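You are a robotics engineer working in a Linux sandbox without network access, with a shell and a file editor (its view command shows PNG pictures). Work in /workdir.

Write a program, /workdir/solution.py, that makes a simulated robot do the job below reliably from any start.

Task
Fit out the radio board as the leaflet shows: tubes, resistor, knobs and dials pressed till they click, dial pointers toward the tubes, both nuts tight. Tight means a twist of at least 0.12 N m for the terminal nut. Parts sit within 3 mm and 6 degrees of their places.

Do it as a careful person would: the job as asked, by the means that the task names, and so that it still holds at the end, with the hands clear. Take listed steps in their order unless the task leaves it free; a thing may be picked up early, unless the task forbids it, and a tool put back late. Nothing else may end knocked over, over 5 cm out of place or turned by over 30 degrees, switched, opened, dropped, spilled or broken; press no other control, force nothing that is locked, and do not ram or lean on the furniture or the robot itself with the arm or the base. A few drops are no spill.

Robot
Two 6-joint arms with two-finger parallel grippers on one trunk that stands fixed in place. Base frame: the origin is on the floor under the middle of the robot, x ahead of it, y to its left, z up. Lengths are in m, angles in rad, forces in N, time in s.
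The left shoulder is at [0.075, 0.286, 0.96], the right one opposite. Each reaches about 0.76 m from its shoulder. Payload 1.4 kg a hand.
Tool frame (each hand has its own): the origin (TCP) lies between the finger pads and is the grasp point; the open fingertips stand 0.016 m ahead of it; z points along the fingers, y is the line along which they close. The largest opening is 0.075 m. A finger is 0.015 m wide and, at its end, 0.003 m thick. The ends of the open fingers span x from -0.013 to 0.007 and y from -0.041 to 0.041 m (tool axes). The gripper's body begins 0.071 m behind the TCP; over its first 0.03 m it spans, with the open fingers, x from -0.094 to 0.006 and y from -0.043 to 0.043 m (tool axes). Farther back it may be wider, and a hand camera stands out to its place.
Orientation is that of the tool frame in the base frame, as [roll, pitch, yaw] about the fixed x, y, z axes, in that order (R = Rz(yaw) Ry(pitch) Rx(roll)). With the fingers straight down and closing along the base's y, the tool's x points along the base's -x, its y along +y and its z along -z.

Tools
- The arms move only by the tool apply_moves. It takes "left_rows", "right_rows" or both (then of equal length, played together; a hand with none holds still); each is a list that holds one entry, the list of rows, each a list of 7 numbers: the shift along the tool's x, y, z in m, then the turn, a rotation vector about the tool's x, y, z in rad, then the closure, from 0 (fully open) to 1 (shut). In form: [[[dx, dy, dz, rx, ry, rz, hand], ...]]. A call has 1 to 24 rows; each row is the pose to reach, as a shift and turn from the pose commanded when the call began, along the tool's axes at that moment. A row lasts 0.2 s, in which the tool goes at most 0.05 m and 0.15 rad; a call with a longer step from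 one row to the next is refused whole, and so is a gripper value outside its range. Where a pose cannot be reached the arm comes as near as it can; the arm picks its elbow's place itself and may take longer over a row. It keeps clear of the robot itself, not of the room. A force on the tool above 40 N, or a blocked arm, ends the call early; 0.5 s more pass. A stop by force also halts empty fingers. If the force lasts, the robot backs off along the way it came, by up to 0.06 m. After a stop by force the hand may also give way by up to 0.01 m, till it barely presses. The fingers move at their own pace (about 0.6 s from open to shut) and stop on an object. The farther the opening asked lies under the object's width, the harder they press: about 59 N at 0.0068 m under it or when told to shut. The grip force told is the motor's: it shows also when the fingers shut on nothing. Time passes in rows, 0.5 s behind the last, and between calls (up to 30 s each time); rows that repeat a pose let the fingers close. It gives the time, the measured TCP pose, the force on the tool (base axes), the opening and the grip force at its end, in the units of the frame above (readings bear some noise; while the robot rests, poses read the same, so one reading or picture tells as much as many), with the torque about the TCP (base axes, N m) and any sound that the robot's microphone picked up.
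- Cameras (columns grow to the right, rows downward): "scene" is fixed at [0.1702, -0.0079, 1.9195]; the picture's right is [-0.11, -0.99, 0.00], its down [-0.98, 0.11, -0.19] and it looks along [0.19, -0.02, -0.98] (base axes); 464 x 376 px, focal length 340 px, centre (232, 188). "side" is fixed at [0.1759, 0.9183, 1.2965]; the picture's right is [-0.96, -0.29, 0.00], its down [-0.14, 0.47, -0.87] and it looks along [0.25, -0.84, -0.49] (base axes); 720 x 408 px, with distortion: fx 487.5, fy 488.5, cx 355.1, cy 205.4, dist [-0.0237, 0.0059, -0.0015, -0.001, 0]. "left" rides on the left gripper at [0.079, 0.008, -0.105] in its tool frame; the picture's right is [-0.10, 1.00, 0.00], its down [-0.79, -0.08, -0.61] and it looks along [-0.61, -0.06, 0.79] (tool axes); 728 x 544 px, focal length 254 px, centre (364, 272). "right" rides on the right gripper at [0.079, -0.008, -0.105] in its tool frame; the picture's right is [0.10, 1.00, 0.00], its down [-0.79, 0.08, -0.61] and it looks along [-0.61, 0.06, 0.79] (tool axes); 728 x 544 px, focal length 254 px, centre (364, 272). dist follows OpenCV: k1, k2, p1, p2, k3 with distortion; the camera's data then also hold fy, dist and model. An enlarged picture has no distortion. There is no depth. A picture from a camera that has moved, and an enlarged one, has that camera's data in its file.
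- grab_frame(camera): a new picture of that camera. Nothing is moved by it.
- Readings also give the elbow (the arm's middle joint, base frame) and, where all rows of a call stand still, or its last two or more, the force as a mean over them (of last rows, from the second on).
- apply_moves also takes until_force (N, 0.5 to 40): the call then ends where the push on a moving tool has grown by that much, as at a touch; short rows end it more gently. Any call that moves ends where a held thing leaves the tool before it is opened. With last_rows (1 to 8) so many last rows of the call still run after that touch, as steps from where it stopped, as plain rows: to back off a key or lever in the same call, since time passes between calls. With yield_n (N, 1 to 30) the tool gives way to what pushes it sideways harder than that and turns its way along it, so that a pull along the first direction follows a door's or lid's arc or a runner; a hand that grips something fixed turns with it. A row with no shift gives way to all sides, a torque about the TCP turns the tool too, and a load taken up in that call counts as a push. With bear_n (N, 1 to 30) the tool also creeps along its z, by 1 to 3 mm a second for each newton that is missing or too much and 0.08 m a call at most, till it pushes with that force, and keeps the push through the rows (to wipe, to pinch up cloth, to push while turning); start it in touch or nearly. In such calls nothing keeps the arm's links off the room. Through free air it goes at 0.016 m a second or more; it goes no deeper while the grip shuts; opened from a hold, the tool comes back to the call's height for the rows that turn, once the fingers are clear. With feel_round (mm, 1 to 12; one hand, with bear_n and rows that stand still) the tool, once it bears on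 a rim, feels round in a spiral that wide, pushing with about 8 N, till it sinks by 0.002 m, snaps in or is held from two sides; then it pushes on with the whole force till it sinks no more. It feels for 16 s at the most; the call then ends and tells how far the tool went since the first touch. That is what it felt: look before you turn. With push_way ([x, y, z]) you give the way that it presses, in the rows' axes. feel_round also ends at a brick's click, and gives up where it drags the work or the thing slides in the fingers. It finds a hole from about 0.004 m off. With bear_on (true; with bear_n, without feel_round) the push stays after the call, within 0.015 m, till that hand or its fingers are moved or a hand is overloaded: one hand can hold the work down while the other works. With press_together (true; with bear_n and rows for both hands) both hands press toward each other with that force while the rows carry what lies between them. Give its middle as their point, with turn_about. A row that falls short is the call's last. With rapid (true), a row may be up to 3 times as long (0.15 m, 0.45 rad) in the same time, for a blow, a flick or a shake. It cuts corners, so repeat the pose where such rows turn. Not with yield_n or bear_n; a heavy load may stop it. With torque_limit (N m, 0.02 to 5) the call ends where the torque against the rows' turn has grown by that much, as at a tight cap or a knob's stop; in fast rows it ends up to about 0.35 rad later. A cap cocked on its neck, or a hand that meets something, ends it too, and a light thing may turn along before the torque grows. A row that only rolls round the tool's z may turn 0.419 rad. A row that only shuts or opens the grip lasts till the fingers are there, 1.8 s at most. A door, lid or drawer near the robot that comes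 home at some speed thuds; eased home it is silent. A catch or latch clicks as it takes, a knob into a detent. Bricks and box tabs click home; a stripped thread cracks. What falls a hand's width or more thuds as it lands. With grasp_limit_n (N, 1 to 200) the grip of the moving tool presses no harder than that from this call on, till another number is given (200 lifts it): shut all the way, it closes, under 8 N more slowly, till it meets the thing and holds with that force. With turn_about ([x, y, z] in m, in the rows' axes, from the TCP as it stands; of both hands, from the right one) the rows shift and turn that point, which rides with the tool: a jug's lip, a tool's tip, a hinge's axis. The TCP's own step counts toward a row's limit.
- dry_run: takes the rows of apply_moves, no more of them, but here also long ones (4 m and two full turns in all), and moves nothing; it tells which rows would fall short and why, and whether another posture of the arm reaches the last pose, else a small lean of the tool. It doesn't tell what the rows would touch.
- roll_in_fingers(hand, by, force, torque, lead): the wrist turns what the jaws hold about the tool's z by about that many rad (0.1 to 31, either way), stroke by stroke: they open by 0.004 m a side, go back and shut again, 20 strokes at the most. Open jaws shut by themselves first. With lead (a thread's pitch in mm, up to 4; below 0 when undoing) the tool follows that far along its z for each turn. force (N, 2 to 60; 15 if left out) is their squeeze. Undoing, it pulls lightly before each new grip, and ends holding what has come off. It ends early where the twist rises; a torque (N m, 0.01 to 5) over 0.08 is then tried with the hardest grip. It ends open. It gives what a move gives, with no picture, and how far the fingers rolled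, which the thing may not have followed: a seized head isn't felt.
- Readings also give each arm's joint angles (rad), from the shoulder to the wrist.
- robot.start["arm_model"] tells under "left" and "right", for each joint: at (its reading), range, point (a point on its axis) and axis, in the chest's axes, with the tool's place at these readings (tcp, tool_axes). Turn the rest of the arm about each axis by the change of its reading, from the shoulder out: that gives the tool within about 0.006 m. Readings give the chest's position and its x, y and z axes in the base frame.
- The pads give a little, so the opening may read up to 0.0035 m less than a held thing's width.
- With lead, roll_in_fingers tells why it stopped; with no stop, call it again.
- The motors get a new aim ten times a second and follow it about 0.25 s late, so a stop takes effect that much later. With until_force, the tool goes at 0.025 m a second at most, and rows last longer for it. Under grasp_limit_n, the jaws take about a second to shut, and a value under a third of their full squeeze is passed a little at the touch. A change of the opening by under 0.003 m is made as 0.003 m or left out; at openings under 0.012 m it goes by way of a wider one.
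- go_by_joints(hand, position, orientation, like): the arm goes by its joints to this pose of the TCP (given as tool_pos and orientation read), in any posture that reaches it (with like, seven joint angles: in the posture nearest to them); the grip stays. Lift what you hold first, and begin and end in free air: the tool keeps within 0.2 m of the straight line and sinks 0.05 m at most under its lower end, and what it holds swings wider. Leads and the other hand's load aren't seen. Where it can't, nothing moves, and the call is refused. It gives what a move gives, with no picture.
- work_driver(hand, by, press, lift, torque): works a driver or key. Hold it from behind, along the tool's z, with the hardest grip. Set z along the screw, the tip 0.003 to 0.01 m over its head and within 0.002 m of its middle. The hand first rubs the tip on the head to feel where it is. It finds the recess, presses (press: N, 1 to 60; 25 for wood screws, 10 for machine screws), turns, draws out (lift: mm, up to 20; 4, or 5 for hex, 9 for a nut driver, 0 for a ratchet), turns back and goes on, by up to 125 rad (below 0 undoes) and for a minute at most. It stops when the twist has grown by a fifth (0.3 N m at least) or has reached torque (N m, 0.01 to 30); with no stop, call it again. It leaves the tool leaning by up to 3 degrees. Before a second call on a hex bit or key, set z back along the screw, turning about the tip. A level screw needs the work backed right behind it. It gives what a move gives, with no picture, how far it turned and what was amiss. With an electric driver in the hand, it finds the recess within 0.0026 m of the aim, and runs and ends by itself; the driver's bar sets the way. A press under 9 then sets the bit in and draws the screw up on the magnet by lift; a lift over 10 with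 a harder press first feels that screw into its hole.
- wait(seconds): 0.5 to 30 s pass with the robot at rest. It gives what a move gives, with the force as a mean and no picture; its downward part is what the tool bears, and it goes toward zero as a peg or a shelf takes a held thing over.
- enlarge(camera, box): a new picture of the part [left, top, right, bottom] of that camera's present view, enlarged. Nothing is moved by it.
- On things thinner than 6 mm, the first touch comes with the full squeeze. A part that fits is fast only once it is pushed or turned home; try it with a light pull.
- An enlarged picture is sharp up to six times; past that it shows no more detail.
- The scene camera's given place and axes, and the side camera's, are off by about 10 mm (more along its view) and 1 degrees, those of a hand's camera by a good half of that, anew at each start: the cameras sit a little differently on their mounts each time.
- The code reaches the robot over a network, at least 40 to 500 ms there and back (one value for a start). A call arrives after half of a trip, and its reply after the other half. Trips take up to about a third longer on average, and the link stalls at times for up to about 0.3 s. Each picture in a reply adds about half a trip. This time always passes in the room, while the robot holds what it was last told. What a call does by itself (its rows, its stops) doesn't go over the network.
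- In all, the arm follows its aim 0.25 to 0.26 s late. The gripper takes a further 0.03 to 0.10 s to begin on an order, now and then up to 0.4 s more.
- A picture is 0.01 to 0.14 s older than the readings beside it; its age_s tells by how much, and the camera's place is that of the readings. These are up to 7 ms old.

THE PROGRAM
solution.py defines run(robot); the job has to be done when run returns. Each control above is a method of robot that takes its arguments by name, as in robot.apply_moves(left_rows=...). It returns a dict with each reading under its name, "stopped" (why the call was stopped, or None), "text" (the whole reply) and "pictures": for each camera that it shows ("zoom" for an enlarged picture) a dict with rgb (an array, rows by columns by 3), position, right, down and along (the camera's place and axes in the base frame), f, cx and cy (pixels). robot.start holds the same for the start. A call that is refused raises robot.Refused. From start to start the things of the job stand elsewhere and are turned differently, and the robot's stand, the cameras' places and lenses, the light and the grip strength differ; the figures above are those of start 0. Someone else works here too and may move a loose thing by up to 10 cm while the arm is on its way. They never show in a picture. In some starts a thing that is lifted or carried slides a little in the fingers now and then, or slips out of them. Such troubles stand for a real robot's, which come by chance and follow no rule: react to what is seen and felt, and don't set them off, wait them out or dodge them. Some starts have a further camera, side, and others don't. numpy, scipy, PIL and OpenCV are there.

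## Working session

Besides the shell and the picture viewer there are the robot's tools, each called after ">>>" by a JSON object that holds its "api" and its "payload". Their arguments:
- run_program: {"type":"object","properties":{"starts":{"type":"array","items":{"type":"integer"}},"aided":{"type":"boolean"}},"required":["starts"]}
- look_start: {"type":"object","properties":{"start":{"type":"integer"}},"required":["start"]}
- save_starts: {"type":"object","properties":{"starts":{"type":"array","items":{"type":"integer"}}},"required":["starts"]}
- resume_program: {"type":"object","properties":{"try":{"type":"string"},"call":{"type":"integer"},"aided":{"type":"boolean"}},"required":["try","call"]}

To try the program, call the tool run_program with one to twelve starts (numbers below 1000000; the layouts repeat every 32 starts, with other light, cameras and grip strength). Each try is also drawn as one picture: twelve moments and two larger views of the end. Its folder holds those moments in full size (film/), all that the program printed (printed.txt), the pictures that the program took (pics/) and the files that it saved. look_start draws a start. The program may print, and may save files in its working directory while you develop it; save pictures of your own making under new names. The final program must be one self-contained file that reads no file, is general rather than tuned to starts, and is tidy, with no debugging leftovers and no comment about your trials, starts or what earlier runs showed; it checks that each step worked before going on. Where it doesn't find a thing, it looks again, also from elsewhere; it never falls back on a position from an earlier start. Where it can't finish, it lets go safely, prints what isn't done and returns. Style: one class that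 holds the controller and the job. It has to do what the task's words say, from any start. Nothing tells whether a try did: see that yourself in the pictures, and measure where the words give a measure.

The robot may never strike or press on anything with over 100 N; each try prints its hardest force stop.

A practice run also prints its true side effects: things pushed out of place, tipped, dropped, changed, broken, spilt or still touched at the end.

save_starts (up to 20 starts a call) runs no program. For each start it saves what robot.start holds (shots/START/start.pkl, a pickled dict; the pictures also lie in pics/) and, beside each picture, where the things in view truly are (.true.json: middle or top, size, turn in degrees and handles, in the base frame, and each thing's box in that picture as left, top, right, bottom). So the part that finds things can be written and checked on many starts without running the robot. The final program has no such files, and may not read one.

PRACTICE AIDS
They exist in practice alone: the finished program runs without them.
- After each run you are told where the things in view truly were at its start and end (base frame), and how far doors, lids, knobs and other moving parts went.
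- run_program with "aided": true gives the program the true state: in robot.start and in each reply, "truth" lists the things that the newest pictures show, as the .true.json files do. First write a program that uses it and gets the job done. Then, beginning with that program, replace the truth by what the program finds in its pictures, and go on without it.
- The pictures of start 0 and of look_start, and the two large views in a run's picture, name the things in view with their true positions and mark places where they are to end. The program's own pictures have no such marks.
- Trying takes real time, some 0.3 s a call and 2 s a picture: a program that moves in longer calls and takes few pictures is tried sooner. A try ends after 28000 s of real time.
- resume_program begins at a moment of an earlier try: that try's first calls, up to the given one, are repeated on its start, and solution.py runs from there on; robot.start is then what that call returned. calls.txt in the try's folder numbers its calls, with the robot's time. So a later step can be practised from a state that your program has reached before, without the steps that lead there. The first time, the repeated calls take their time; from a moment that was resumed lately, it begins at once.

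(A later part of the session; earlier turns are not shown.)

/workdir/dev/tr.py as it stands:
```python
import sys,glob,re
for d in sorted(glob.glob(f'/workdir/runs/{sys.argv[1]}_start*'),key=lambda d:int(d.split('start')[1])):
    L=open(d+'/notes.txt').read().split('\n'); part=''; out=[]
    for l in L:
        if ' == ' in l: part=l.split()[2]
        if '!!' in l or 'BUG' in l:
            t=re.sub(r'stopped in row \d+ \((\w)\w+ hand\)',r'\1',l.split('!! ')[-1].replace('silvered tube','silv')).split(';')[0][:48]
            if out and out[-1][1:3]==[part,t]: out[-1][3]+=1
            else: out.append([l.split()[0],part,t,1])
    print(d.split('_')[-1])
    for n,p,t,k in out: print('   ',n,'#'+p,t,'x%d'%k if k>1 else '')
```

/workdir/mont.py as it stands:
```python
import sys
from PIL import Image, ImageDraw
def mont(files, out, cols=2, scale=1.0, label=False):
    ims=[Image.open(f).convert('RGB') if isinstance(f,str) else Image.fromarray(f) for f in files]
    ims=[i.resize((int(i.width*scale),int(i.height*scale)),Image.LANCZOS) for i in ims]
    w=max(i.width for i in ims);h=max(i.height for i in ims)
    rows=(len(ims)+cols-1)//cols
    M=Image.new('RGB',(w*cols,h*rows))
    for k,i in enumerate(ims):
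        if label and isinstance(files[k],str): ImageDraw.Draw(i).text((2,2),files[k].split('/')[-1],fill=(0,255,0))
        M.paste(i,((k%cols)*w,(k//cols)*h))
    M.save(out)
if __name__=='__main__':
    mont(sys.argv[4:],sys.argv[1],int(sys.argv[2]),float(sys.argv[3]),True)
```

>>> {"api": "run_program", "payload": {"starts": [99,101,103,104,107,109,111,112,113,97,98,100]}}

```text
start 99: the program ran to its end; ended at 2148 s after 1100 calls; force stops 0; side effects: none; picture: runs/033_start99/film.png
truly, at the start (base frame, m): radio board middle [0.387, 0.015, 0.762], turned -90.0 degrees; green coil middle [0.283, -0.442, 0.768], turned -1.0 degrees; red coil middle [0.499, -0.469, 0.768], turned -99.0 degrees; blue coil middle [0.344, -0.462, 0.768], turned -145.0 degrees; copper shield can middle [0.31, 0.321, 0.773], turned -17.0 degrees; copper shield can middle [0.237, 0.18, 0.773], turned 72.0 degrees; silvered amplifier tube middle [0.588, 0.403, 0.758], turned 22.0 degrees; silvered amplifier tube middle [0.463, 0.328, 0.79], turned -87.0 degrees; silvered amplifier tube middle [0.31, 0.465, 0.758], turned -47.0 degrees; amber detector tube middle [0.566, 0.159, 0.758], turned -54.0 degrees; silvered amplifier tube middle [0.201, 0.306, 0.757], turned -125.0 degrees; tuning dial middle [0.623, -0.29, 0.752], turned 54.0 degrees; tuning dial middle [0.398, -0.322, 0.752], turned -33.0 degrees; rheostat knob middle [0.431, -0.444, 0.75], turned 159.0 degrees; rheostat knob middle [0.634, -0.4, 0.75], turned -26.0 degrees; terminal nut middle [0.319, -0.296, 0.746], turned -52.0 degrees
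truly, at the end (base frame, m): radio board middle [0.387, 0.015, 0.762], turned -90.0 degrees; green coil middle [0.387, 0.12, 0.794], turned 90.0 degrees; red coil middle [0.387, 0.015, 0.794], turned -87.0 degrees; blue coil middle [0.388, -0.091, 0.794], turned -91.0 degrees; copper shield can middle [0.386, 0.12, 0.797], turned 47.0 degrees; copper shield can middle [0.388, -0.09, 0.797], turned -7.0 degrees; silvered amplifier tube middle [0.451, 0.085, 0.815], turned -177.0 degrees; silvered amplifier tube middle [0.451, 0.155, 0.815], turned -73.0 degrees; silvered amplifier tube middle [0.451, 0.015, 0.815], turned 125.0 degrees; amber detector tube middle [0.452, -0.055, 0.815], turned 131.0 degrees; silvered amplifier tube middle [0.452, -0.125, 0.815], turned 125.0 degrees; tuning dial middle [0.325, -0.035, 0.78], turned -90.0 degrees; tuning dial middle [0.325, 0.065, 0.78], turned -90.0 degrees; rheostat knob middle [0.317, 0.128, 0.778], turned -83.0 degrees; rheostat knob middle [0.318, -0.098, 0.778], turned 60.0 degrees; terminal nut middle [0.321, 0.183, 0.779], turned -34.0 degrees
not done [] troubles 2 bugs 0

start 101: the program ran to its end; ended at 1823 s after 1012 calls; force stops 0; side effects: none; picture: runs/033_start101/film.png
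truly, at the start (base frame, m): radio board middle [0.317, -0.054, 0.762], turned 97.0 degrees; green coil middle [0.387, -0.325, 0.768], turned 157.0 degrees; red coil middle [0.525, -0.147, 0.768], turned -118.0 degrees; blue coil middle [0.643, -0.279, 0.768], turned -104.0 degrees; copper shield can middle [0.249, 0.2, 0.773], turned 85.0 degrees; copper shield can middle [0.222, 0.408, 0.773], turned 107.0 degrees; silvered amplifier tube middle [0.431, 0.497, 0.758], turned 87.0 degrees; silvered amplifier tube middle [0.339, 0.382, 0.758], turned -94.0 degrees; silvered amplifier tube middle [0.651, 0.338, 0.758], turned 76.0 degrees; amber detector tube middle [0.564, 0.057, 0.758], turned 179.0 degrees; silvered amplifier tube middle [0.349, 0.264, 0.758], turned 50.0 degrees; tuning dial middle [0.313, -0.454, 0.752], turned 41.0 degrees; tuning dial middle [0.7, -0.353, 0.752], turned -177.0 degrees; rheostat knob middle [0.602, -0.216, 0.75], turned -71.0 degrees; rheostat knob middle [0.386, -0.493, 0.75], turned 146.0 degrees; terminal nut middle [0.325, -0.383, 0.746], turned 86.0 degrees
truly, at the end (base frame, m): radio board middle [0.317, -0.054, 0.762], turned 97.0 degrees; green coil middle [0.33, -0.158, 0.794], turned 98.0 degrees; red coil middle [0.317, -0.054, 0.794], turned -83.0 degrees; blue coil middle [0.303, 0.05, 0.794], turned 96.0 degrees; copper shield can middle [0.331, -0.157, 0.797], turned 61.0 degrees; copper shield can middle [0.303, 0.05, 0.797], turned 85.0 degrees; silvered amplifier tube middle [0.253, -0.062, 0.815], turned 50.0 degrees; silvered amplifier tube middle [0.262, -0.132, 0.815], turned 7.0 degrees; silvered amplifier tube middle [0.236, 0.077, 0.815], turned 150.0 degrees; amber detector tube middle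 [0.245, 0.007, 0.815], turned 41.0 degrees; silvered amplifier tube middle [0.271, -0.201, 0.815], turned 43.0 degrees; tuning dial middle [0.385, -0.096, 0.78], turned 96.0 degrees; tuning dial middle [0.372, 0.003, 0.78], turned 98.0 degrees; rheostat knob middle [0.372, 0.067, 0.778], turned 7.0 degrees; rheostat knob middle [0.401, -0.157, 0.778], turned -52.0 degrees; terminal nut middle [0.341, -0.22, 0.779], turned 94.0 degrees
not done [] troubles 1 bugs 0

start 103: the program ran to its end; ended at 1961 s after 975 calls; force stops 0; side effects: none; picture: runs/033_start103/film.png
truly, at the start (base frame, m): radio board middle [0.403, -0.031, 0.762], turned -90.0 degrees; green coil middle [0.395, -0.433, 0.768], turned 139.0 degrees; red coil middle [0.588, -0.289, 0.768], turned 86.0 degrees; blue coil middle [0.558, -0.217, 0.768], turned -129.0 degrees; copper shield can middle [0.34, 0.214, 0.773], turned -66.0 degrees; copper shield can middle [0.425, 0.437, 0.773], turned -137.0 degrees; silvered amplifier tube middle [0.212, 0.353, 0.758], turned 31.0 degrees; silvered amplifier tube middle [0.335, 0.288, 0.758], turned -68.0 degrees; silvered amplifier tube middle [0.555, 0.168, 0.758], turned 172.0 degrees; amber detector tube middle [0.212, 0.032, 0.758], turned -133.0 degrees; silvered amplifier tube middle [0.319, 0.384, 0.758], turned 82.0 degrees; tuning dial middle [0.246, -0.096, 0.752], turned 179.0 degrees; tuning dial middle [0.713, -0.344, 0.752], turned -74.0 degrees; rheostat knob middle [0.394, -0.366, 0.75], turned 111.0 degrees; rheostat knob middle [0.27, -0.491, 0.75], turned -20.0 degrees; terminal nut middle [0.677, -0.509, 0.746], turned 120.0 degrees
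truly, at the end (base frame, m): radio board middle [0.403, -0.031, 0.762], turned -90.0 degrees; green coil middle [0.404, 0.075, 0.794], turned -90.0 degrees; red coil middle [0.403, -0.031, 0.794], turned 90.0 degrees; blue coil middle [0.403, -0.136, 0.794], turned 89.0 degrees; copper shield can middle [0.402, 0.075, 0.797], turned 8.0 degrees; copper shield can middle [0.402, -0.135, 0.797], turned -131.0 degrees; silvered amplifier tube middle [0.466, -0.171, 0.815], turned 163.0 degrees; silvered amplifier tube middle [0.467, 0.039, 0.815], turned 168.0 degrees; silvered amplifier tube middle [0.467, 0.109, 0.815], turned 109.0 degrees; amber detector tube middle [0.467, -0.101, 0.815], turned 120.0 degrees; silvered amplifier tube middle [0.467, -0.031, 0.815], turned 173.0 degrees; tuning dial middle [0.341, -0.08, 0.78], turned -91.0 degrees; tuning dial middle [0.341, 0.02, 0.78], turned -91.0 degrees; rheostat knob middle [0.333, 0.083, 0.778], turned -28.0 degrees; rheostat knob middle [0.332, -0.143, 0.778], turned 160.0 degrees; terminal nut middle [0.4, 0.137, 0.779], turned 155.0 degrees
not done [] troubles 0 bugs 0

start 104: the program ran to its end; ended at 1664 s after 973 calls; force stops 0; side effects: none; picture: runs/033_start104/film.png
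truly, at the start (base frame, m): radio board middle [0.485, 0.05, 0.762], turned -90.0 degrees; green coil middle [0.702, -0.219, 0.768], turned 13.0 degrees; red coil middle [0.669, 0.06, 0.768], turned -15.0 degrees; blue coil middle [0.711, -0.302, 0.768], turned 11.0 degrees; copper shield can middle [0.423, 0.292, 0.773], turned -119.0 degrees; copper shield can middle [0.419, 0.469, 0.773], turned 91.0 degrees; silvered amplifier tube middle [0.527, 0.576, 0.758], turned 20.0 degrees; silvered amplifier tube middle [0.632, 0.552, 0.758], turned -129.0 degrees; silvered amplifier tube middle [0.656, 0.227, 0.758], turned 32.0 degrees; amber detector tube middle [0.311, 0.205, 0.758], turned -105.0 degrees; silvered amplifier tube middle [0.732, 0.421, 0.758], turned -46.0 degrees; tuning dial middle [0.643, -0.075, 0.752], turned -81.0 degrees; tuning dial middle [0.453, -0.355, 0.752], turned -56.0 degrees; rheostat knob middle [0.43, -0.175, 0.75], turned -117.0 degrees; rheostat knob middle [0.342, -0.424, 0.75], turned 145.0 degrees; terminal nut middle [0.339, -0.327, 0.746], turned 88.0 degrees
truly, at the end (base frame, m): radio board middle [0.485, 0.05, 0.762], turned -90.0 degrees; green coil middle [0.485, 0.155, 0.794], turned 88.0 degrees; red coil middle [0.485, 0.05, 0.794], turned -90.0 degrees; blue coil middle [0.485, -0.055, 0.794], turned 91.0 degrees; copper shield can middle [0.484, 0.155, 0.797], turned -160.0 degrees; copper shield can middle [0.484, -0.054, 0.797], turned 93.0 degrees; silvered amplifier tube middle [0.549, 0.05, 0.815], turned 176.0 degrees; silvered amplifier tube middle [0.549, 0.12, 0.815], turned -139.0 degrees; silvered amplifier tube middle [0.549, 0.19, 0.815], turned 61.0 degrees; amber detector tube middle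 [0.549, -0.02, 0.815], turned 163.0 degrees; silvered amplifier tube middle [0.549, -0.09, 0.815], turned 166.0 degrees; tuning dial middle [0.423, 0.1, 0.78], turned -92.0 degrees; tuning dial middle [0.423, 0.0, 0.78], turned -90.0 degrees; rheostat knob middle [0.415, 0.163, 0.778], turned -118.0 degrees; rheostat knob middle [0.415, -0.063, 0.778], turned -139.0 degrees; terminal nut middle [0.419, 0.218, 0.779], turned -163.0 degrees
not done [] troubles 1 bugs 0

start 107: the program ran to its end; ended at 2302 s after 1524 calls; force stops 0; side effects: none; picture: runs/033_start107/film.png
truly, at the start (base frame, m): radio board middle [0.376, -0.024, 0.762], turned 91.0 degrees; green coil middle [0.437, -0.522, 0.768], turned 148.0 degrees; red coil middle [0.525, -0.256, 0.755], turned 2.0 degrees; blue coil middle [0.607, -0.49, 0.768], turned 59.0 degrees; copper shield can middle [0.418, 0.464, 0.773], turned 145.0 degrees; copper shield can middle [0.342, 0.242, 0.773], turned 53.0 degrees; silvered amplifier tube middle [0.539, 0.055, 0.758], turned -140.0 degrees; silvered amplifier tube middle [0.371, 0.392, 0.758], turned -62.0 degrees; silvered amplifier tube middle [0.234, 0.404, 0.758], turned 177.0 degrees; amber detector tube middle [0.664, 0.31, 0.758], turned 145.0 degrees; silvered amplifier tube middle [0.553, 0.188, 0.758], turned 24.0 degrees; tuning dial middle [0.548, -0.162, 0.752], turned 135.0 degrees; tuning dial middle [0.706, -0.365, 0.752], turned 17.0 degrees; rheostat knob middle [0.394, -0.275, 0.75], turned -153.0 degrees; rheostat knob middle [0.385, -0.422, 0.75], turned 177.0 degrees; terminal nut middle [0.428, -0.37, 0.746], turned 162.0 degrees
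truly, at the end (base frame, m): radio board middle [0.373, -0.024, 0.762], turned 92.0 degrees; green coil middle [0.377, -0.131, 0.802], turned -69.0 degrees; red coil middle [0.373, -0.024, 0.794], turned -88.0 degrees; blue coil middle [0.37, 0.081, 0.794], turned -88.0 degrees; copper shield can middle [0.37, 0.081, 0.797], turned 88.0 degrees; copper shield can middle [0.375, -0.128, 0.801], turned -23.0 degrees; silvered amplifier tube middle [0.31, -0.026, 0.815], turned 111.0 degrees; silvered amplifier tube middle [0.311, -0.096, 0.815], turned 9.0 degrees; silvered amplifier tube middle [0.313, -0.166, 0.815], turned 107.0 degrees; amber detector tube middle [0.308, 0.044, 0.815], turned 148.0 degrees; silvered amplifier tube middle [0.306, 0.114, 0.815], turned 66.0 degrees; tuning dial middle [0.437, -0.072, 0.78], turned 91.0 degrees; tuning dial middle [0.434, 0.028, 0.78], turned 89.0 degrees; rheostat knob middle [0.446, -0.135, 0.778], turned -120.0 degrees; rheostat knob middle [0.44, 0.091, 0.778], turned 30.0 degrees; terminal nut middle [0.444, -0.19, 0.779], turned -132.0 degrees
not done [] troubles 4 bugs 0

start 109: the program ran to its end; ended at 1839 s after 1115 calls; force stops 0; side effects: none; picture: runs/033_start109/film.png
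truly, at the start (base frame, m): radio board middle [0.534, 0.033, 0.762], turned -89.0 degrees; green coil middle [0.487, -0.344, 0.768], turned -67.0 degrees; red coil middle [0.601, -0.411, 0.768], turned -176.0 degrees; blue coil middle [0.521, -0.2, 0.768], turned -21.0 degrees; copper shield can middle [0.393, 0.322, 0.773], turned 1.0 degrees; copper shield can middle [0.473, 0.398, 0.773], turned 70.0 degrees; silvered amplifier tube middle [0.607, 0.547, 0.758], turned -90.0 degrees; silvered amplifier tube middle [0.477, 0.518, 0.758], turned 12.0 degrees; silvered amplifier tube middle [0.699, 0.15, 0.758], turned 75.0 degrees; amber detector tube middle [0.493, 0.27, 0.758], turned 105.0 degrees; silvered amplifier tube middle [0.781, 0.39, 0.758], turned 55.0 degrees; tuning dial middle [0.366, 0.011, 0.752], turned 135.0 degrees; tuning dial middle [0.391, -0.353, 0.752], turned 58.0 degrees; rheostat knob middle [0.527, -0.289, 0.75], turned 105.0 degrees; rheostat knob middle [0.476, -0.399, 0.75], turned 104.0 degrees; terminal nut middle [0.426, -0.454, 0.746], turned -42.0 degrees
truly, at the end (base frame, m): radio board middle [0.534, 0.033, 0.762], turned -89.0 degrees; green coil middle [0.532, 0.139, 0.794], turned -89.0 degrees; red coil middle [0.535, 0.034, 0.794], turned -89.0 degrees; blue coil middle [0.537, -0.071, 0.794], turned -90.0 degrees; copper shield can middle [0.537, -0.071, 0.797], turned 47.0 degrees; copper shield can middle [0.532, 0.138, 0.797], turned 106.0 degrees; silvered amplifier tube middle [0.596, 0.105, 0.815], turned -144.0 degrees; silvered amplifier tube middle [0.601, -0.105, 0.815], turned 121.0 degrees; silvered amplifier tube middle [0.595, 0.175, 0.815], turned 39.0 degrees; amber detector tube middle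 [0.6, -0.035, 0.815], turned 172.0 degrees; silvered amplifier tube middle [0.598, 0.035, 0.815], turned -62.0 degrees; tuning dial middle [0.471, 0.082, 0.78], turned -89.0 degrees; tuning dial middle [0.473, -0.018, 0.78], turned -88.0 degrees; rheostat knob middle [0.462, 0.145, 0.778], turned 145.0 degrees; rheostat knob middle [0.467, -0.081, 0.778], turned -166.0 degrees; terminal nut middle [0.464, 0.2, 0.779], turned 71.0 degrees
not done [] troubles 0 bugs 0

start 111: the program ran to its end; ended at 2181 s after 1141 calls; force stops 0; side effects: none; picture: runs/033_start111/film.png
truly, at the start (base frame, m): radio board middle [0.385, -0.15, 0.762], turned -90.0 degrees; green coil middle [0.624, -0.573, 0.768], turned 64.0 degrees; red coil middle [0.577, -0.238, 0.768], turned 159.0 degrees; blue coil middle [0.601, -0.432, 0.768], turned -132.0 degrees; copper shield can middle [0.355, 0.125, 0.773], turned -98.0 degrees; copper shield can middle [0.239, 0.027, 0.773], turned 124.0 degrees; silvered amplifier tube middle [0.283, 0.22, 0.758], turned -179.0 degrees; silvered amplifier tube middle [0.527, 0.342, 0.758], turned -158.0 degrees; silvered amplifier tube middle [0.602, 0.108, 0.758], turned -63.0 degrees; amber detector tube middle [0.528, -0.085, 0.758], turned -172.0 degrees; silvered amplifier tube middle [0.669, 0.198, 0.758], turned -22.0 degrees; tuning dial middle [0.354, -0.442, 0.752], turned 103.0 degrees; tuning dial middle [0.556, -0.312, 0.752], turned -112.0 degrees; rheostat knob middle [0.431, -0.597, 0.75], turned 165.0 degrees; rheostat knob middle [0.263, -0.38, 0.75], turned -16.0 degrees; terminal nut middle [0.338, -0.532, 0.746], turned -117.0 degrees
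truly, at the end (base frame, m): radio board middle [0.384, -0.15, 0.762], turned -90.0 degrees; green coil middle [0.384, -0.045, 0.794], turned 86.0 degrees; red coil middle [0.385, -0.15, 0.794], turned 90.0 degrees; blue coil middle [0.385, -0.254, 0.794], turned -90.0 degrees; copper shield can middle [0.384, -0.044, 0.797], turned -22.0 degrees; copper shield can middle [0.383, -0.254, 0.797], turned 11.0 degrees; silvered amplifier tube middle [0.448, -0.15, 0.815], turned 165.0 degrees; silvered amplifier tube middle [0.448, -0.01, 0.815], turned 97.0 degrees; silvered amplifier tube middle [0.448, -0.08, 0.815], turned 129.0 degrees; amber detector tube middle [0.448, -0.22, 0.815], turned 160.0 degrees; silvered amplifier tube middle [0.448, -0.29, 0.815], turned 101.0 degrees; tuning dial middle [0.322, -0.2, 0.78], turned -89.0 degrees; tuning dial middle [0.322, -0.1, 0.78], turned -91.0 degrees; rheostat knob middle [0.314, -0.037, 0.778], turned -21.0 degrees; rheostat knob middle [0.314, -0.263, 0.778], turned -159.0 degrees; terminal nut middle [0.381, 0.018, 0.779], turned 18.0 degrees
not done [] troubles 3 bugs 0

start 112: the program ran to its end; ended at 1654 s after 1099 calls; force stops 0; side effects: none; picture: runs/033_start112/film.png
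truly, at the start (base frame, m): radio board middle [0.311, 0.008, 0.762], turned -92.0 degrees; green coil middle [0.438, -0.429, 0.768], turned 159.0 degrees; red coil middle [0.511, -0.018, 0.768], turned 98.0 degrees; blue coil middle [0.35, -0.23, 0.768], turned -153.0 degrees; copper shield can middle [0.584, 0.454, 0.773], turned 16.0 degrees; copper shield can middle [0.333, 0.341, 0.773], turned 22.0 degrees; silvered amplifier tube middle [0.522, 0.094, 0.758], turned -120.0 degrees; silvered amplifier tube middle [0.534, 0.199, 0.758], turned 77.0 degrees; silvered amplifier tube middle [0.329, 0.5, 0.758], turned 155.0 degrees; amber detector tube middle [0.612, 0.271, 0.758], turned -33.0 degrees; silvered amplifier tube middle [0.242, 0.286, 0.758], turned -176.0 degrees; tuning dial middle [0.311, -0.322, 0.752], turned -94.0 degrees; tuning dial middle [0.418, -0.329, 0.752], turned -149.0 degrees; rheostat knob middle [0.372, -0.496, 0.75], turned 151.0 degrees; rheostat knob middle [0.454, -0.15, 0.75], turned -70.0 degrees; terminal nut middle [0.274, -0.433, 0.746], turned -121.0 degrees
truly, at the end (base frame, m): radio board middle [0.31, 0.008, 0.762], turned -92.0 degrees; green coil middle [0.313, 0.114, 0.794], turned -90.0 degrees; red coil middle [0.309, 0.009, 0.794], turned 88.0 degrees; blue coil middle [0.307, -0.096, 0.794], turned -92.0 degrees; copper shield can middle [0.308, -0.096, 0.797], turned -24.0 degrees; copper shield can middle [0.313, 0.114, 0.797], turned -107.0 degrees; silvered amplifier tube middle [0.376, 0.076, 0.815], turned -51.0 degrees; silvered amplifier tube middle [0.378, 0.146, 0.815], turned 140.0 degrees; silvered amplifier tube middle [0.37, -0.133, 0.815], turned 43.0 degrees; amber detector tube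 middle [0.372, -0.063, 0.815], turned 48.0 degrees; silvered amplifier tube middle [0.374, 0.006, 0.815], turned -152.0 degrees; tuning dial middle [0.246, -0.04, 0.78], turned -90.0 degrees; tuning dial middle [0.249, 0.06, 0.78], turned -92.0 degrees; rheostat knob middle [0.236, -0.102, 0.778], turned 40.0 degrees; rheostat knob middle [0.243, 0.123, 0.778], turned -80.0 degrees; terminal nut middle [0.249, 0.178, 0.779], turned 60.0 degrees
not done [] troubles 0 bugs 0

start 113: the program ran to its end; ended at 1679 s after 1047 calls; force stops 0; side effects: none; picture: runs/033_start113/film.png
truly, at the start (base frame, m): radio board middle [0.385, 0.05, 0.762], turned -90.0 degrees; green coil middle [0.333, -0.388, 0.768], turned -134.0 degrees; red coil middle [0.393, -0.379, 0.768], turned -38.0 degrees; blue coil middle [0.569, -0.098, 0.768], turned 78.0 degrees; copper shield can middle [0.343, 0.401, 0.773], turned 74.0 degrees; copper shield can middle [0.225, 0.178, 0.773], turned -45.0 degrees; silvered amplifier tube middle [0.423, 0.588, 0.758], turned -90.0 degrees; silvered amplifier tube middle [0.637, 0.347, 0.758], turned -61.0 degrees; silvered amplifier tube middle [0.572, 0.091, 0.758], turned -50.0 degrees; amber detector tube middle [0.25, 0.36, 0.758], turned 36.0 degrees; silvered amplifier tube middle [0.563, 0.213, 0.758], turned -90.0 degrees; tuning dial middle [0.546, -0.023, 0.752], turned 88.0 degrees; tuning dial middle [0.249, -0.43, 0.752], turned -25.0 degrees; rheostat knob middle [0.218, -0.076, 0.75], turned 4.0 degrees; rheostat knob middle [0.359, -0.196, 0.75], turned 73.0 degrees; terminal nut middle [0.427, -0.299, 0.746], turned -64.0 degrees
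truly, at the end (base frame, m): radio board middle [0.385, 0.05, 0.762], turned -90.0 degrees; green coil middle [0.385, 0.156, 0.794], turned -90.0 degrees; red coil middle [0.384, 0.05, 0.794], turned 93.0 degrees; blue coil middle [0.385, -0.054, 0.794], turned 89.0 degrees; copper shield can middle [0.383, 0.156, 0.797], turned 127.0 degrees; copper shield can middle [0.385, -0.054, 0.797], turned -154.0 degrees; silvered amplifier tube middle [0.449, 0.05, 0.815], turned 162.0 degrees; silvered amplifier tube middle [0.449, -0.09, 0.815], turned 172.0 degrees; silvered amplifier tube middle [0.448, 0.19, 0.815], turned 78.0 degrees; amber detector tube middle [0.449, -0.02, 0.815], turned 172.0 degrees; silvered amplifier tube middle [0.448, 0.12, 0.815], turned -163.0 degrees; tuning dial middle [0.322, 0.1, 0.78], turned -90.0 degrees; tuning dial middle [0.323, 0.0, 0.78], turned -89.0 degrees; rheostat knob middle [0.315, -0.063, 0.778], turned -42.0 degrees; rheostat knob middle [0.314, 0.163, 0.778], turned 37.0 degrees; terminal nut middle [0.381, 0.218, 0.779], turned -80.0 degrees
not done [] troubles 0 bugs 0

start 97: the program ran to its end; ended at 1684 s after 1035 calls; force stops 0; side effects: none; picture: runs/033_start97/film.png
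truly, at the start (base frame, m): radio board middle [0.471, -0.017, 0.762], turned -92.0 degrees; green coil middle [0.361, -0.454, 0.768], turned 40.0 degrees; red coil middle [0.705, -0.339, 0.768], turned 6.0 degrees; blue coil middle [0.635, -0.103, 0.768], turned 61.0 degrees; copper shield can middle [0.635, 0.192, 0.773], turned -120.0 degrees; copper shield can middle [0.421, 0.459, 0.773], turned -93.0 degrees; silvered amplifier tube middle [0.706, 0.35, 0.758], turned 54.0 degrees; silvered amplifier tube middle [0.335, 0.266, 0.758], turned -67.0 degrees; silvered amplifier tube middle [0.641, 0.071, 0.758], turned 143.0 degrees; amber detector tube middle [0.347, 0.345, 0.758], turned -97.0 degrees; silvered amplifier tube middle [0.447, 0.311, 0.758], turned 55.0 degrees; tuning dial middle [0.513, -0.303, 0.752], turned 118.0 degrees; tuning dial middle [0.728, -0.474, 0.752], turned -134.0 degrees; rheostat knob middle [0.436, -0.486, 0.75], turned 159.0 degrees; rheostat knob middle [0.312, -0.182, 0.75], turned -121.0 degrees; terminal nut middle [0.33, -0.121, 0.746], turned -18.0 degrees
truly, at the end (base frame, m): radio board middle [0.47, -0.017, 0.762], turned -92.0 degrees; green coil middle [0.474, 0.088, 0.794], turned 88.0 degrees; red coil middle [0.469, -0.016, 0.794], turned 89.0 degrees; blue coil middle [0.466, -0.121, 0.794], turned 87.0 degrees; copper shield can middle [0.472, 0.089, 0.797], turned -84.0 degrees; copper shield can middle [0.466, -0.122, 0.797], turned -95.0 degrees; silvered amplifier tube middle [0.536, 0.051, 0.815], turned 160.0 degrees; silvered amplifier tube middle [0.529, -0.159, 0.815], turned 110.0 degrees; silvered amplifier tube middle [0.538, 0.121, 0.815], turned 130.0 degrees; amber detector tube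 middle [0.531, -0.089, 0.815], turned 167.0 degrees; silvered amplifier tube middle [0.534, -0.019, 0.815], turned 165.0 degrees; tuning dial middle [0.409, 0.035, 0.78], turned -90.0 degrees; tuning dial middle [0.406, -0.065, 0.78], turned -94.0 degrees; rheostat knob middle [0.404, 0.099, 0.778], turned -103.0 degrees; rheostat knob middle [0.396, -0.127, 0.778], turned -47.0 degrees; terminal nut middle [0.409, 0.153, 0.779], turned 68.0 degrees
not done [] troubles 0 bugs 0

start 98: the program ran to its end; ended at 1775 s after 1167 calls; force stops 0; side effects: none; picture: runs/033_start98/film.png
truly, at the start (base frame, m): radio board middle [0.454, -0.053, 0.762], turned -90.0 degrees; green coil middle [0.449, -0.392, 0.768], turned 10.0 degrees; red coil middle [0.396, -0.435, 0.768], turned -164.0 degrees; blue coil middle [0.638, -0.544, 0.768], turned 153.0 degrees; copper shield can middle [0.629, 0.014, 0.773], turned 81.0 degrees; copper shield can middle [0.449, 0.266, 0.773], turned -104.0 degrees; silvered amplifier tube middle [0.73, 0.23, 0.758], turned 102.0 degrees; silvered amplifier tube middle [0.718, 0.427, 0.758], turned 146.0 degrees; silvered amplifier tube middle [0.357, 0.405, 0.758], turned 11.0 degrees; amber detector tube middle [0.484, 0.45, 0.758], turned -26.0 degrees; silvered amplifier tube middle [0.361, 0.252, 0.758], turned -113.0 degrees; tuning dial middle [0.611, -0.188, 0.752], turned 129.0 degrees; tuning dial middle [0.295, -0.158, 0.752], turned 76.0 degrees; rheostat knob middle [0.677, -0.206, 0.75], turned 160.0 degrees; rheostat knob middle [0.661, -0.279, 0.75], turned 158.0 degrees; terminal nut middle [0.666, -0.386, 0.746], turned -45.0 degrees
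truly, at the end (base frame, m): radio board middle [0.453, -0.053, 0.762], turned -90.0 degrees; green coil middle [0.453, 0.052, 0.794], turned 90.0 degrees; red coil middle [0.453, -0.052, 0.794], turned 90.0 degrees; blue coil middle [0.454, -0.157, 0.794], turned -92.0 degrees; copper shield can middle [0.452, 0.053, 0.797], turned 140.0 degrees; copper shield can middle [0.453, -0.157, 0.797], turned -143.0 degrees; silvered amplifier tube middle [0.517, 0.088, 0.815], turned 142.0 degrees; silvered amplifier tube middle [0.517, -0.052, 0.815], turned -166.0 degrees; silvered amplifier tube middle [0.518, -0.192, 0.815], turned 118.0 degrees; amber detector tube middle [0.518, -0.122, 0.815], turned 171.0 degrees; silvered amplifier tube middle [0.517, 0.018, 0.815], turned -143.0 degrees; tuning dial middle [0.391, -0.003, 0.78], turned -90.0 degrees; tuning dial middle [0.392, -0.103, 0.78], turned -90.0 degrees; rheostat knob middle [0.383, 0.06, 0.778], turned 145.0 degrees; rheostat knob middle [0.384, -0.166, 0.778], turned 109.0 degrees; terminal nut middle [0.449, 0.115, 0.779], turned -23.0 degrees
not done [] troubles 1 bugs 0

start 100: the program ran to its end; ended at 1874 s after 1212 calls; force stops 0; side effects: none; picture: runs/033_start100/film.png
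truly, at the start (base frame, m): radio board middle [0.46, 0.048, 0.762], turned -80.0 degrees; green coil middle [0.49, -0.43, 0.768], turned 65.0 degrees; red coil middle [0.526, -0.203, 0.755], turned -86.0 degrees; blue coil middle [0.731, -0.296, 0.768], turned 170.0 degrees; copper shield can middle [0.429, 0.388, 0.773], turned 102.0 degrees; copper shield can middle [0.356, 0.333, 0.773], turned 6.0 degrees; silvered amplifier tube middle [0.477, 0.534, 0.758], turned -70.0 degrees; silvered amplifier tube middle [0.667, 0.289, 0.757], turned 68.0 degrees; silvered amplifier tube middle [0.647, 0.113, 0.758], turned 55.0 degrees; amber detector tube middle [0.69, 0.392, 0.758], turned -158.0 degrees; silvered amplifier tube middle [0.616, 0.577, 0.758], turned 19.0 degrees; tuning dial middle [0.471, -0.248, 0.752], turned -9.0 degrees; tuning dial middle [0.387, -0.433, 0.752], turned 43.0 degrees; rheostat knob middle [0.678, -0.068, 0.75], turned 5.0 degrees; rheostat knob middle [0.516, -0.343, 0.75], turned 58.0 degrees; terminal nut middle [0.791, -0.281, 0.746], turned 101.0 degrees
truly, at the end (base frame, m): radio board middle [0.459, 0.048, 0.762], turned -80.0 degrees; green coil middle [0.44, 0.151, 0.794], turned 101.0 degrees; red coil middle [0.459, 0.048, 0.794], turned 100.0 degrees; blue coil middle [0.477, -0.055, 0.794], turned -81.0 degrees; copper shield can middle [0.439, 0.152, 0.797], turned 172.0 degrees; copper shield can middle [0.477, -0.055, 0.797], turned 64.0 degrees; silvered amplifier tube middle [0.522, 0.059, 0.815], turned -176.0 degrees; silvered amplifier tube middle [0.509, 0.128, 0.815], turned 155.0 degrees; silvered amplifier tube middle [0.497, 0.197, 0.815], turned 151.0 degrees; amber detector tube middle [0.534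, -0.01, 0.815], turned -131.0 degrees; silvered amplifier tube middle [0.547, -0.079, 0.815], turned 168.0 degrees; tuning dial middle [0.389, 0.086, 0.78], turned -80.0 degrees; tuning dial middle [0.407, -0.012, 0.78], turned -78.0 degrees; rheostat knob middle [0.37, 0.146, 0.778], turned 3.0 degrees; rheostat knob middle [0.41, -0.076, 0.778], turned 64.0 degrees; terminal nut middle [0.364, 0.201, 0.779], turned 171.0 degrees
not done [] troubles 2 bugs 0
```

```bash
cd /workdir; ls runs/033_start107 | head -30 | tr '\n' ' '; python dev/tr.py 33 | cut -c1-170
```

```text
calls.txt ck_1102.pkl ck_1275.pkl ck_1384.pkl ck_1415.pkl ck_1447.pkl ck_1481.pkl ck_1516.pkl ck_160.pkl ck_203.pkl ck_346.pkl ck_401.pkl ck_441.pkl ck_538.pkl ck_719.pkl ck_854.pkl ck_903.pkl ck_937.pkl ck_969.pkl film film.png log.pkl notes.txt pics printed.txt solution.py 
```

```bash
cd /workdir && cat dev/tr.py dev/nts.py dev/vw.py; for s in 99 101 104 107 111 98 100; do echo "-- $s"; grep '!!' runs/033_start$s/notes.txt | cut -c1-150; done; grep ' == ' runs/033_start107/notes.txt
```

```text
import sys,glob,re
for d in sorted(glob.glob(f'/workdir/runs/{sys.argv[1]}_start*'),key=lambda d:int(d.split('start')[1])):
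    L=open(d+'/notes.txt').read().split('\n'); part=''; out=[]
    for l in L:
        if ' == ' in l: part=l.split()[2]
        if '!!' in l or 'BUG' in l:
            t=re.sub(r'stopped in row \d+ \((\w)\w+ hand\)',r'\1',l.split('!! ')[-1].replace('silvered tube','silv')).split(';')[0][:48]
            if out and out[-1][1:3]==[part,t]: out[-1][3]+=1
            else: out.append([l.split()[0],part,t,1])
    print(d.split('_')[-1])
    for n,p,t,k in out: print('   ',n,'#'+p,t,'x%d'%k if k>1 else '')
import sys,re
run,a,b=sys.argv[1],int(sys.argv[2]),int(sys.argv[3]); skip=sys.argv[4] if len(sys.argv)>4 else '^$'
for l in open(f'/workdir/runs/{run}/notes.txt'):
    m=re.match(r'(\d+) ',l)
    if m and a<=int(m[1])<=b and not re.search(skip,l): print(l.rstrip()[:140])
exec(open('/workdir/dev/lib2.py').read())
ims=[]; cols,sc=int(sys.argv[1]),float(sys.argv[2])
for a in sys.argv[3:]:
    run,ns=a.split(':'); D=loadlog(run)
    for n in map(int,ns.split(',')):
        n=min((v['n'] for v in D['views']),key=lambda k:abs(k-n))
        v=runview(D,run,n); im=bright(v.rgb,.7); cv2.putText(im,run[9:]+':'+str(n),(10,40),0,1.2,(255,255,0),2); ims.append(im)
mont(ims,'/workdir/tmp/m.png',cols,sc)
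-- 99
340 !! silvered tube: it does not go into its place
691 !! nut: it is no longer where it was
1100 !! The radio is fitted out.
-- 101
539 !! resistor: it does not click
1012 !! The radio is fitted out.
-- 104
447 !! blue coil: it is no longer where it was
973 !! The radio is fitted out.
-- 107
305 !! silvered tube: it does not go into its place
550 !! green coil: it is no longer where it was
799 !! red coil: there is no free way
1060 !! resistor: it has shifted in the fingers
1524 !! The radio is fitted out.
-- 111
114 !! silvered tube: stopped in row 4 (left hand): the held thing left the tool; the commanded pose is now the measured one
627 !! nut: the fingers did not close on it properly
902 !! nut: stopped in row 14 (right hand): the held thing left the tool; the commanded pose is now the measured one
1141 !! The radio is fitted out.
-- 98
574 !! blue coil: the way leads out of reach
1167 !! The radio is fitted out.
-- 100
361 !! green coil: it is no longer where it was
892 !! nut: the hand does not get in line with it
1212 !! The radio is fitted out.
164 == 0 (silvered tube) t 285.60
205 == 1 (silvered tube) t 341.50
348 == 2 (silvered tube) t 516.90
403 == 3 (silvered tube) t 593.90
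443 == 4 (amber tube) t 644.90
540 == 5 (green coil) t 768.00
721 == 6 (red coil) t 1048.90
856 == 7 (blue coil) t 1276.20
905 == 8 (can) t 1342.00
939 == 9 (can) t 1386.20
971 == 10 (resistor) t 1424.60
1104 == 11 (nut) t 1604.70
1277 == 12 (nut) t 1900.50
1386 == 13 (knob) t 2125.00
1417 == 14 (knob) t 2161.70
1449 == 15 (dial) t 2204.50
1483 == 16 (dial) t 2244.30
1523 == 17 () t 2298.10
```

```bash
cd /workdir && python dev/nts.py 033_start107 640 725 'held|board|  see'; echo ...; python dev/nts.py 033_start107 905 971 'held|board|  see'; python dev/nts.py 033_start107 1515 1524 'held|board|  see'
```

```text
646 down 90.00 lean 9 to -43 cam -3 tilt -8 0.00
649 examine right (0.86 0.82) 1.21 [1.7 9.8 0.8]
651 examine right (0.87 0.89) 9.59 [0.3 -2.3 -0.4]
651 plan l:(0 99.00) r:(1724 0.15) direct (inf left)
651 detour (4.51 right) 3.29
651 grasp right lean 31 to -119 cam 31 tilt -2
665 gripped 28.30
670 pins [2.2 -0.2 -2.7 0.4 0.2 -0.0] 0.84 -3.23 78.00
672 pins [2.3 0.3 -2.8 0.7 0.1 0.0] 0.80 -0.59 66.00
674 pins [2.7 1.1 -3.0 0.6 0.3 0.0] 0.75 -0.34 27.00
674 destination 3.91
681 down 90.00 lean 32 to 75 cam 31 tilt -6 0.00
683 examine right (0.84 0.86) 0.72 [2.7 -4.6 0.8]
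685 examine right (0.78 0.81) 4.39 [-2.8 1.1 2.3]
685 plan l:(2046 0.19) r:(1969 0.15) direct (1.84 left)
685 grasp left lean 35 to -75 cam -31 tilt -15
696 gripped 28.40
700 pins [0.9 -1.9 -3.4 -0.0 0.6 -0.0] 0.83 -0.73 15.00
702 pins [1.2 -2.1 -5.6 -0.1 0.5 -0.0] 0.83 -0.41 0.00
704 pins [1.2 -0.4 -6.4 -0.1 0.6 0.0] 0.88 0.90 12.75
704 destination 0.46
704 insert lean 57 to -125 cam 57 tilt -0
709  align [2.2 1.8 -5.3] [0.4 -0.8 0.1]
711  align [-0.1 -0.1 1.7] [-0.0 -0.2 -0.0]
714  probe [2.5 -0.1 0.5] (-8.60 4.30 4.10) (None None)
719 seated [-1.9 -2.1 0.5 0.1 -0.6 1.2] 0.69
719 cpu 134.05
721 watch ()
721 == 6 (red coil) t 1048.90
723 examine right (0.89 0.80) 6.20 [-4.2 1.1 0.1]
723 plan l:(0 99.00) r:(2008 0.14) direct (inf left)
723 detour (12.83 right) 1.96
723 grasp right lean 7 to -121 cam -6 tilt 4
...
905 watch ()
905 == 8 (can) t 1342.00
907 examine left (0.91) inf [0.8 0.8 -0.9]
907 plan l:(1120 0.00) r:(596 5.87) direct (0.57 left)
907 grasp left lean 36 to -46 cam 36 tilt 0
915 gripped 47.50
917 destination 0.46
917 insert lean 36 to -115 cam 36 tilt -0
920  align [2.3 1.0 -3.6] [0.0 -0.4 0.0]
922  align [1.6 1.7 -3.7] [0.0 -0.7 0.0]
925  align [0.9 -0.7 -0.6] [-0.3 -0.4 -0.0]
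927  align [0.3 2.3 -3.0] [0.3 -0.4 0.0]
929  align [0.8 0.4 1.1] [-0.1 -0.1 -0.0]
932  probe [-0.7 0.3 1.7] (-1.00 -0.30 4.70) (None None)
937 seated [-1.1 0.5 0.8 0.1 0.1 -0.0] 0.83
937 cpu 170.03
939 watch ()
939 == 9 (can) t 1386.20
941 examine left (0.99) inf [1.6 1.5 -0.4]
941 plan l:(1739 0.00) r:(0 99.00) direct (0.13 left)
941 grasp left lean 8 to 57 cam 8 tilt 0
949 gripped 47.70
951 destination 0.13
951 insert lean 8 to -0 cam 8 tilt 0
954  align [1.1 1.0 -4.0] [0.2 -0.5 0.0]
957  align [3.0 2.3 -3.0] [0.1 -0.7 0.0]
959  align [-1.2 -0.8 -0.0] [0.0 0.2 -0.0]
961  align [-0.1 -0.2 -0.4] [0.1 0.1 -0.0]
964  probe [0.2 -0.1 -2.9] (1.40 -0.90 3.40) (None None)
969 seated [0.3 -0.2 -3.8 0.6 -0.1 0.0] 1.00
969 cpu 172.07
971 watch ()
971 == 10 (resistor) t 1424.60
1516 cpu 204.09
1518 seated [-2.1 -0.2 2.2 -0.2 -0.5 -0.6] 0.84
1520 seated [1.9 0.4 1.3 0.0 0.2 -0.0] 0.79
1523 seated [-1.5 0.3 -2.4 0.0 -0.6 0.0] 0.89
1523 == 17 () t 2298.10
1524 !! The radio is fitted out.
```

```bash
cd /workdir && python dev/nts.py 033_start107 685 720; python dev/vw.py 3 0.6 033_start107:685,698,700,711,714,719
```

```text
685 examine right (0.78 0.81) 4.39 [-2.8 1.1 2.3]
685 plan l:(2046 0.19) r:(1969 0.15) direct (1.84 left)
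685 grasp left lean 35 to -75 cam -31 tilt -15
689   see 0.70 45.00 [1.8 -1.9 1.1] [0.0 0.0 0.0]
691   see 0.76 15.00 [0.9 -0.1 1.0] [0.0 -0.1 0.0]
693   see 0.76 0.00 [1.4 -1.0 1.3] [0.0 -0.3 0.0]
695   see 0.75 0.00 [0.6 -0.3 0.2] [0.8 -0.9 0.5]
696 gripped 28.40
698   held [0.3 0.4 -0.6 0.3 -0.1 0.0] (0.74 0.74) 0
700 pins [0.9 -1.9 -3.4 -0.0 0.6 -0.0] 0.83 -0.73 15.00
702 pins [1.2 -2.1 -5.6 -0.1 0.5 -0.0] 0.83 -0.41 0.00
704 pins [1.2 -0.4 -6.4 -0.1 0.6 0.0] 0.88 0.90 12.75
704 destination 0.46
704 insert lean 57 to -125 cam 57 tilt -0
709   held [0.4 0.4 -0.6 0.4 -0.1 -0.0] (0.77 0.77) 0
709   board [0.5 -1.3 0.7 -0.1 0.2 0.1] 0.60 107.52
709  align [2.2 1.8 -5.3] [0.4 -0.8 0.1]
711   held [0.4 0.2 -0.6 0.2 -0.1 0.0] (0.74 0.75) 0
711   board [1.0 -0.8 0.4 -0.2 0.2 0.2] 0.64 149.02
711  align [-0.1 -0.1 1.7] [-0.0 -0.2 -0.0]
714   held [0.6 0.2 -0.6 0.3 -0.1 0.0] (0.77 0.77) 0
714   board [1.3 -0.9 -0.2 -0.2 -0.1 0.3] 0.59 116.29
714  probe [2.5 -0.1 0.5] (-8.60 4.30 4.10) (None None)
719   board [0.9 -1.2 0.6 -0.3 0.1 0.1] 0.56 115.90
719 seated [-1.9 -2.1 0.5 0.1 -0.6 1.2] 0.69
719 cpu 134.05
```

View /workdir/tmp/m.png

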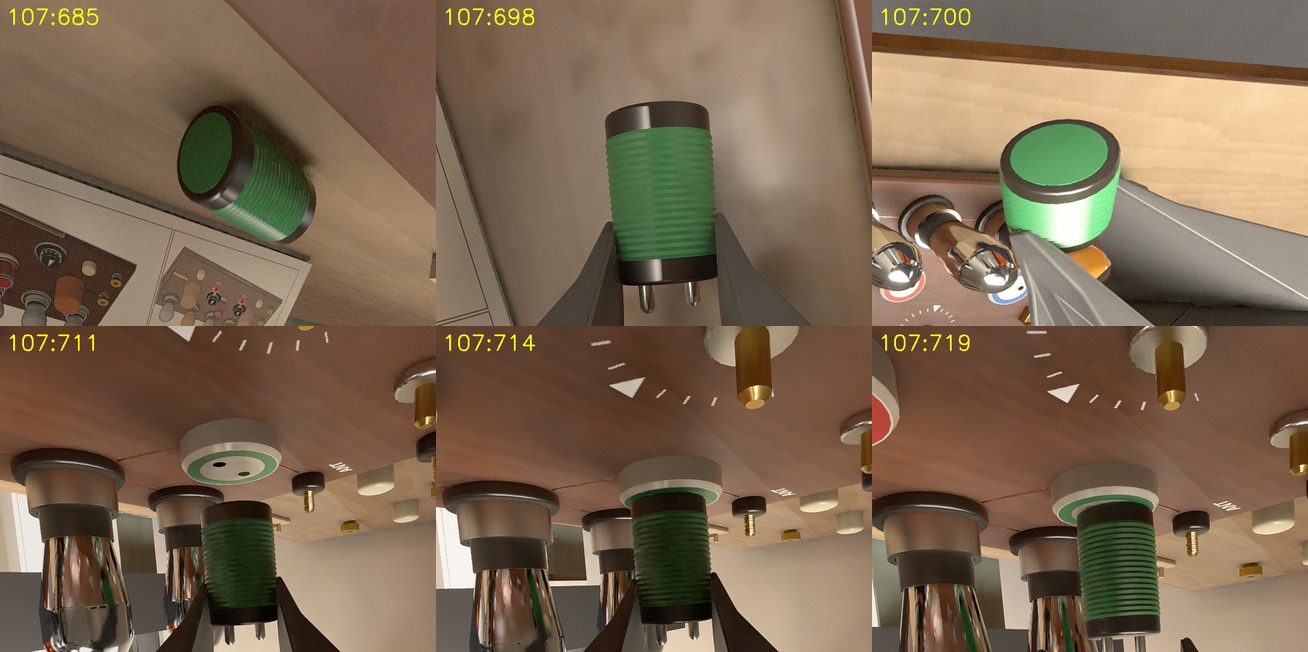

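```bash
cd /workdir && cat dev/lib2.py | cut -c1-220; python dev/nts.py 033_start107 540 652 'held|board|  see'; cat runs/03[13]_*/notes.txt runs/02[78]_*/notes.txt | grep ' pins ' | awk '{l=$(NF-1); b=(l<2)?"<2":(l<4)?"2-4":(l<8)?"4-8":">8"; c[b]++} END{for(k in c) print k,c[k]}'
```

```text
import glob
exec(''.join(open(f).read() for f in sorted(glob.glob('/workdir/src/[a-y]_*.py')))); exec(open('/workdir/dev/tap.py').read())
def qof(r,h):
    q,m=r[h+'_joint angles'],-SIDE[h]; return np.array([m*q[0],q[1],q[3],q[4],m*(q[5]-np.pi/2),m*q[6]])
def told(r,h):
    T=shift(*r[h+'_tool_pos']); T[:3,:3]=Rotation.from_euler('xyz',r[h+'_orientation']).as_matrix(); return T
def commands(D):
    cmd={}
    for e in D['log']:
        r,kw=e['reply'],e['kw']
        if e['name']=='go_by_joints':
            T=shift(*kw['position']); T[:3,:3]=Rotation.from_euler('xyz',kw['orientation']).as_matrix(); cmd[kw['hand']]=T
        if e['name']=='apply_moves':
            h='left' if 'left_rows' in kw else 'right'
            rows=cmd[h]@to_pose(np.array(kw[h+'_rows'][0])[:,:6]); cmd[h]=rows[-1]
            yield e,h,rows
def loadlog(n): return pickle.load(open(f'/workdir/runs/{n}/log.pkl','rb'))
import json,sys
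from PIL import Image
sys.path.insert(0,'/workdir')
from mont import mont
def runview(D,run,n,mask=False):
    r=[v for v in D['views'] if v['n']==n][0]; e=[e for e in D['log'] if e['n']==n][0]; p=list(e['pics'].values())[0]
    im=np.array(Image.open(e['file']).convert('RGB')); T=tool_pose(r['hand'],r['angles'],r['errors'])
    v=SimpleNamespace(smoothed={},hand=r['hand'],angles=r['angles'],n=n,tool=T,grasp=r.get('grasp'),width=r['width'],pose=r['pose'].copy(),focal=p['f'],centre=np.array([p['cx'],p['cy']]),image=np.sqrt(im.astype(np.float3
    v.clear[3:-3,3:-3]=255
    if mask:
        for c in finger_corners(r['width'])+[BODY]: hide(v,carry(T,c))
    return v
def draw(v,E,pose,im=None,col=(0,255,0),r=6):
    if im is None: im=v.rgb.copy()
    for u in project(v,carry(pose,E[:,:3])): cv2.circle(im,tuple((u*8).clip(-1e5,1e5).astype(int).tolist()),r,col,-1,cv2.LINE_AA,3)
    return im
def bright(im,g=.6): return (255*(im/255.)**g).astype(np.uint8)
def nextgrasp(D,n): return [v for v in D['views'] if v['n']>n][0]['grasp']
def loadlog(run):
    d=f'/workdir/runs/{run}';D=pickle.load(open(d+'/log.pkl','rb'))
    F=sorted((f for f in glob.glob(d+'/pics/*.png') if not f.split('/')[-1].startswith('000')),key=lambda f:int(f.split('/')[-1].split('_')[0]))
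    P=[e for e in D['log'] if e['pics']]
    for e,f in zip(P,F[len(F)-len(P):]): e['file']=f
    D['by']={e['n']:e for e in D['log']}; D['notes']=open(d+'/notes.txt').read().split('\n'); return D
540 watch ()
540 == 5 (green coil) t 768.00
542 examine right (0.85) 0.82 [-0.7 -1.4 0.1]
544 examine right (0.87) 0.13 [1.0 1.1 0.6]
546 examine right (0.63) 0.50 [-0.2 0.2 0.2]
546 plan l:(0 99.00) r:(1876 0.11) direct (3.99 right)
546 grasp right lean 10 to -163 cam -10 tilt 0
550 !! green coil: it is no longer where it was
552 watch ()
552 arrivals ([472.5 -527.5 740.0] [602.5 -645.0 740.0] [242.5 -345.0 740.0])
554 examine right (0.13) inf [13.5 -0.7 -0.0]
560 identify [472.5 -527.5 740.0] 0.73 ([485.7 -508.3 756.9] 89.98)
562 examine right (0.76 0.75) 6.79 [0.5 1.2 -1.8]
564 examine right (0.74 0.71) 1.66 [1.0 -0.3 1.4]
566 examine right (0.81 0.77) 1.92 [-1.8 -1.4 1.2]
568 examine right (0.63 0.60) 1.57 [-0.7 -0.4 0.3]
568 plan l:(0 99.00) r:(1056 0.35) direct (inf left)
568 detour (13.16 right) 2.64
568 grasp right lean 16 to -85 cam -7 tilt -14
580 gripped 28.40
585 pins [-0.8 1.4 -2.8 -0.3 1.4 0.0] 0.79 22.53 -31.93
585 destination 12.55
593 down 90.00 lean 9 to 118 cam -8 tilt 4 0.00
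595 examine right (0.87 0.89) 18.53 [1.4 -1.9 1.6]
595 plan l:(517 4.26) r:(1998 0.09) direct (inf left)
595 detour (3.36 right) 2.32
595 grasp right lean 8 to 44 cam 1 tilt 8
605 gripped 28.40
610 pins [-1.0 -0.5 -4.8 -0.0 1.1 0.0] 0.79 26.81 0.87
610 destination 3.21
617 down 90.00 lean 4 to -180 cam 1 tilt 4 0.00
619 examine right (0.84 0.81) 2.97 [2.7 -0.5 2.3]
619 plan l:(0 99.00) r:(2019 0.07) direct (inf left)
619 detour (12.37 right) 1.61
619 grasp right lean 7 to 43 cam -3 tilt 6
634 gripped 28.30
638 pins [2.8 2.0 -2.9 0.1 -0.2 0.0] 0.83 20.79 73.11
638 destination 3.22
646 down 90.00 lean 9 to -43 cam -3 tilt -8 0.00
649 examine right (0.86 0.82) 1.21 [1.7 9.8 0.8]
651 examine right (0.87 0.89) 9.59 [0.3 -2.3 -0.4]
651 plan l:(0 99.00) r:(1724 0.15) direct (inf left)
651 detour (4.51 right) 3.29
651 grasp right lean 31 to -119 cam 31 tilt -2
>8 106
<2 17
2-4 2
```

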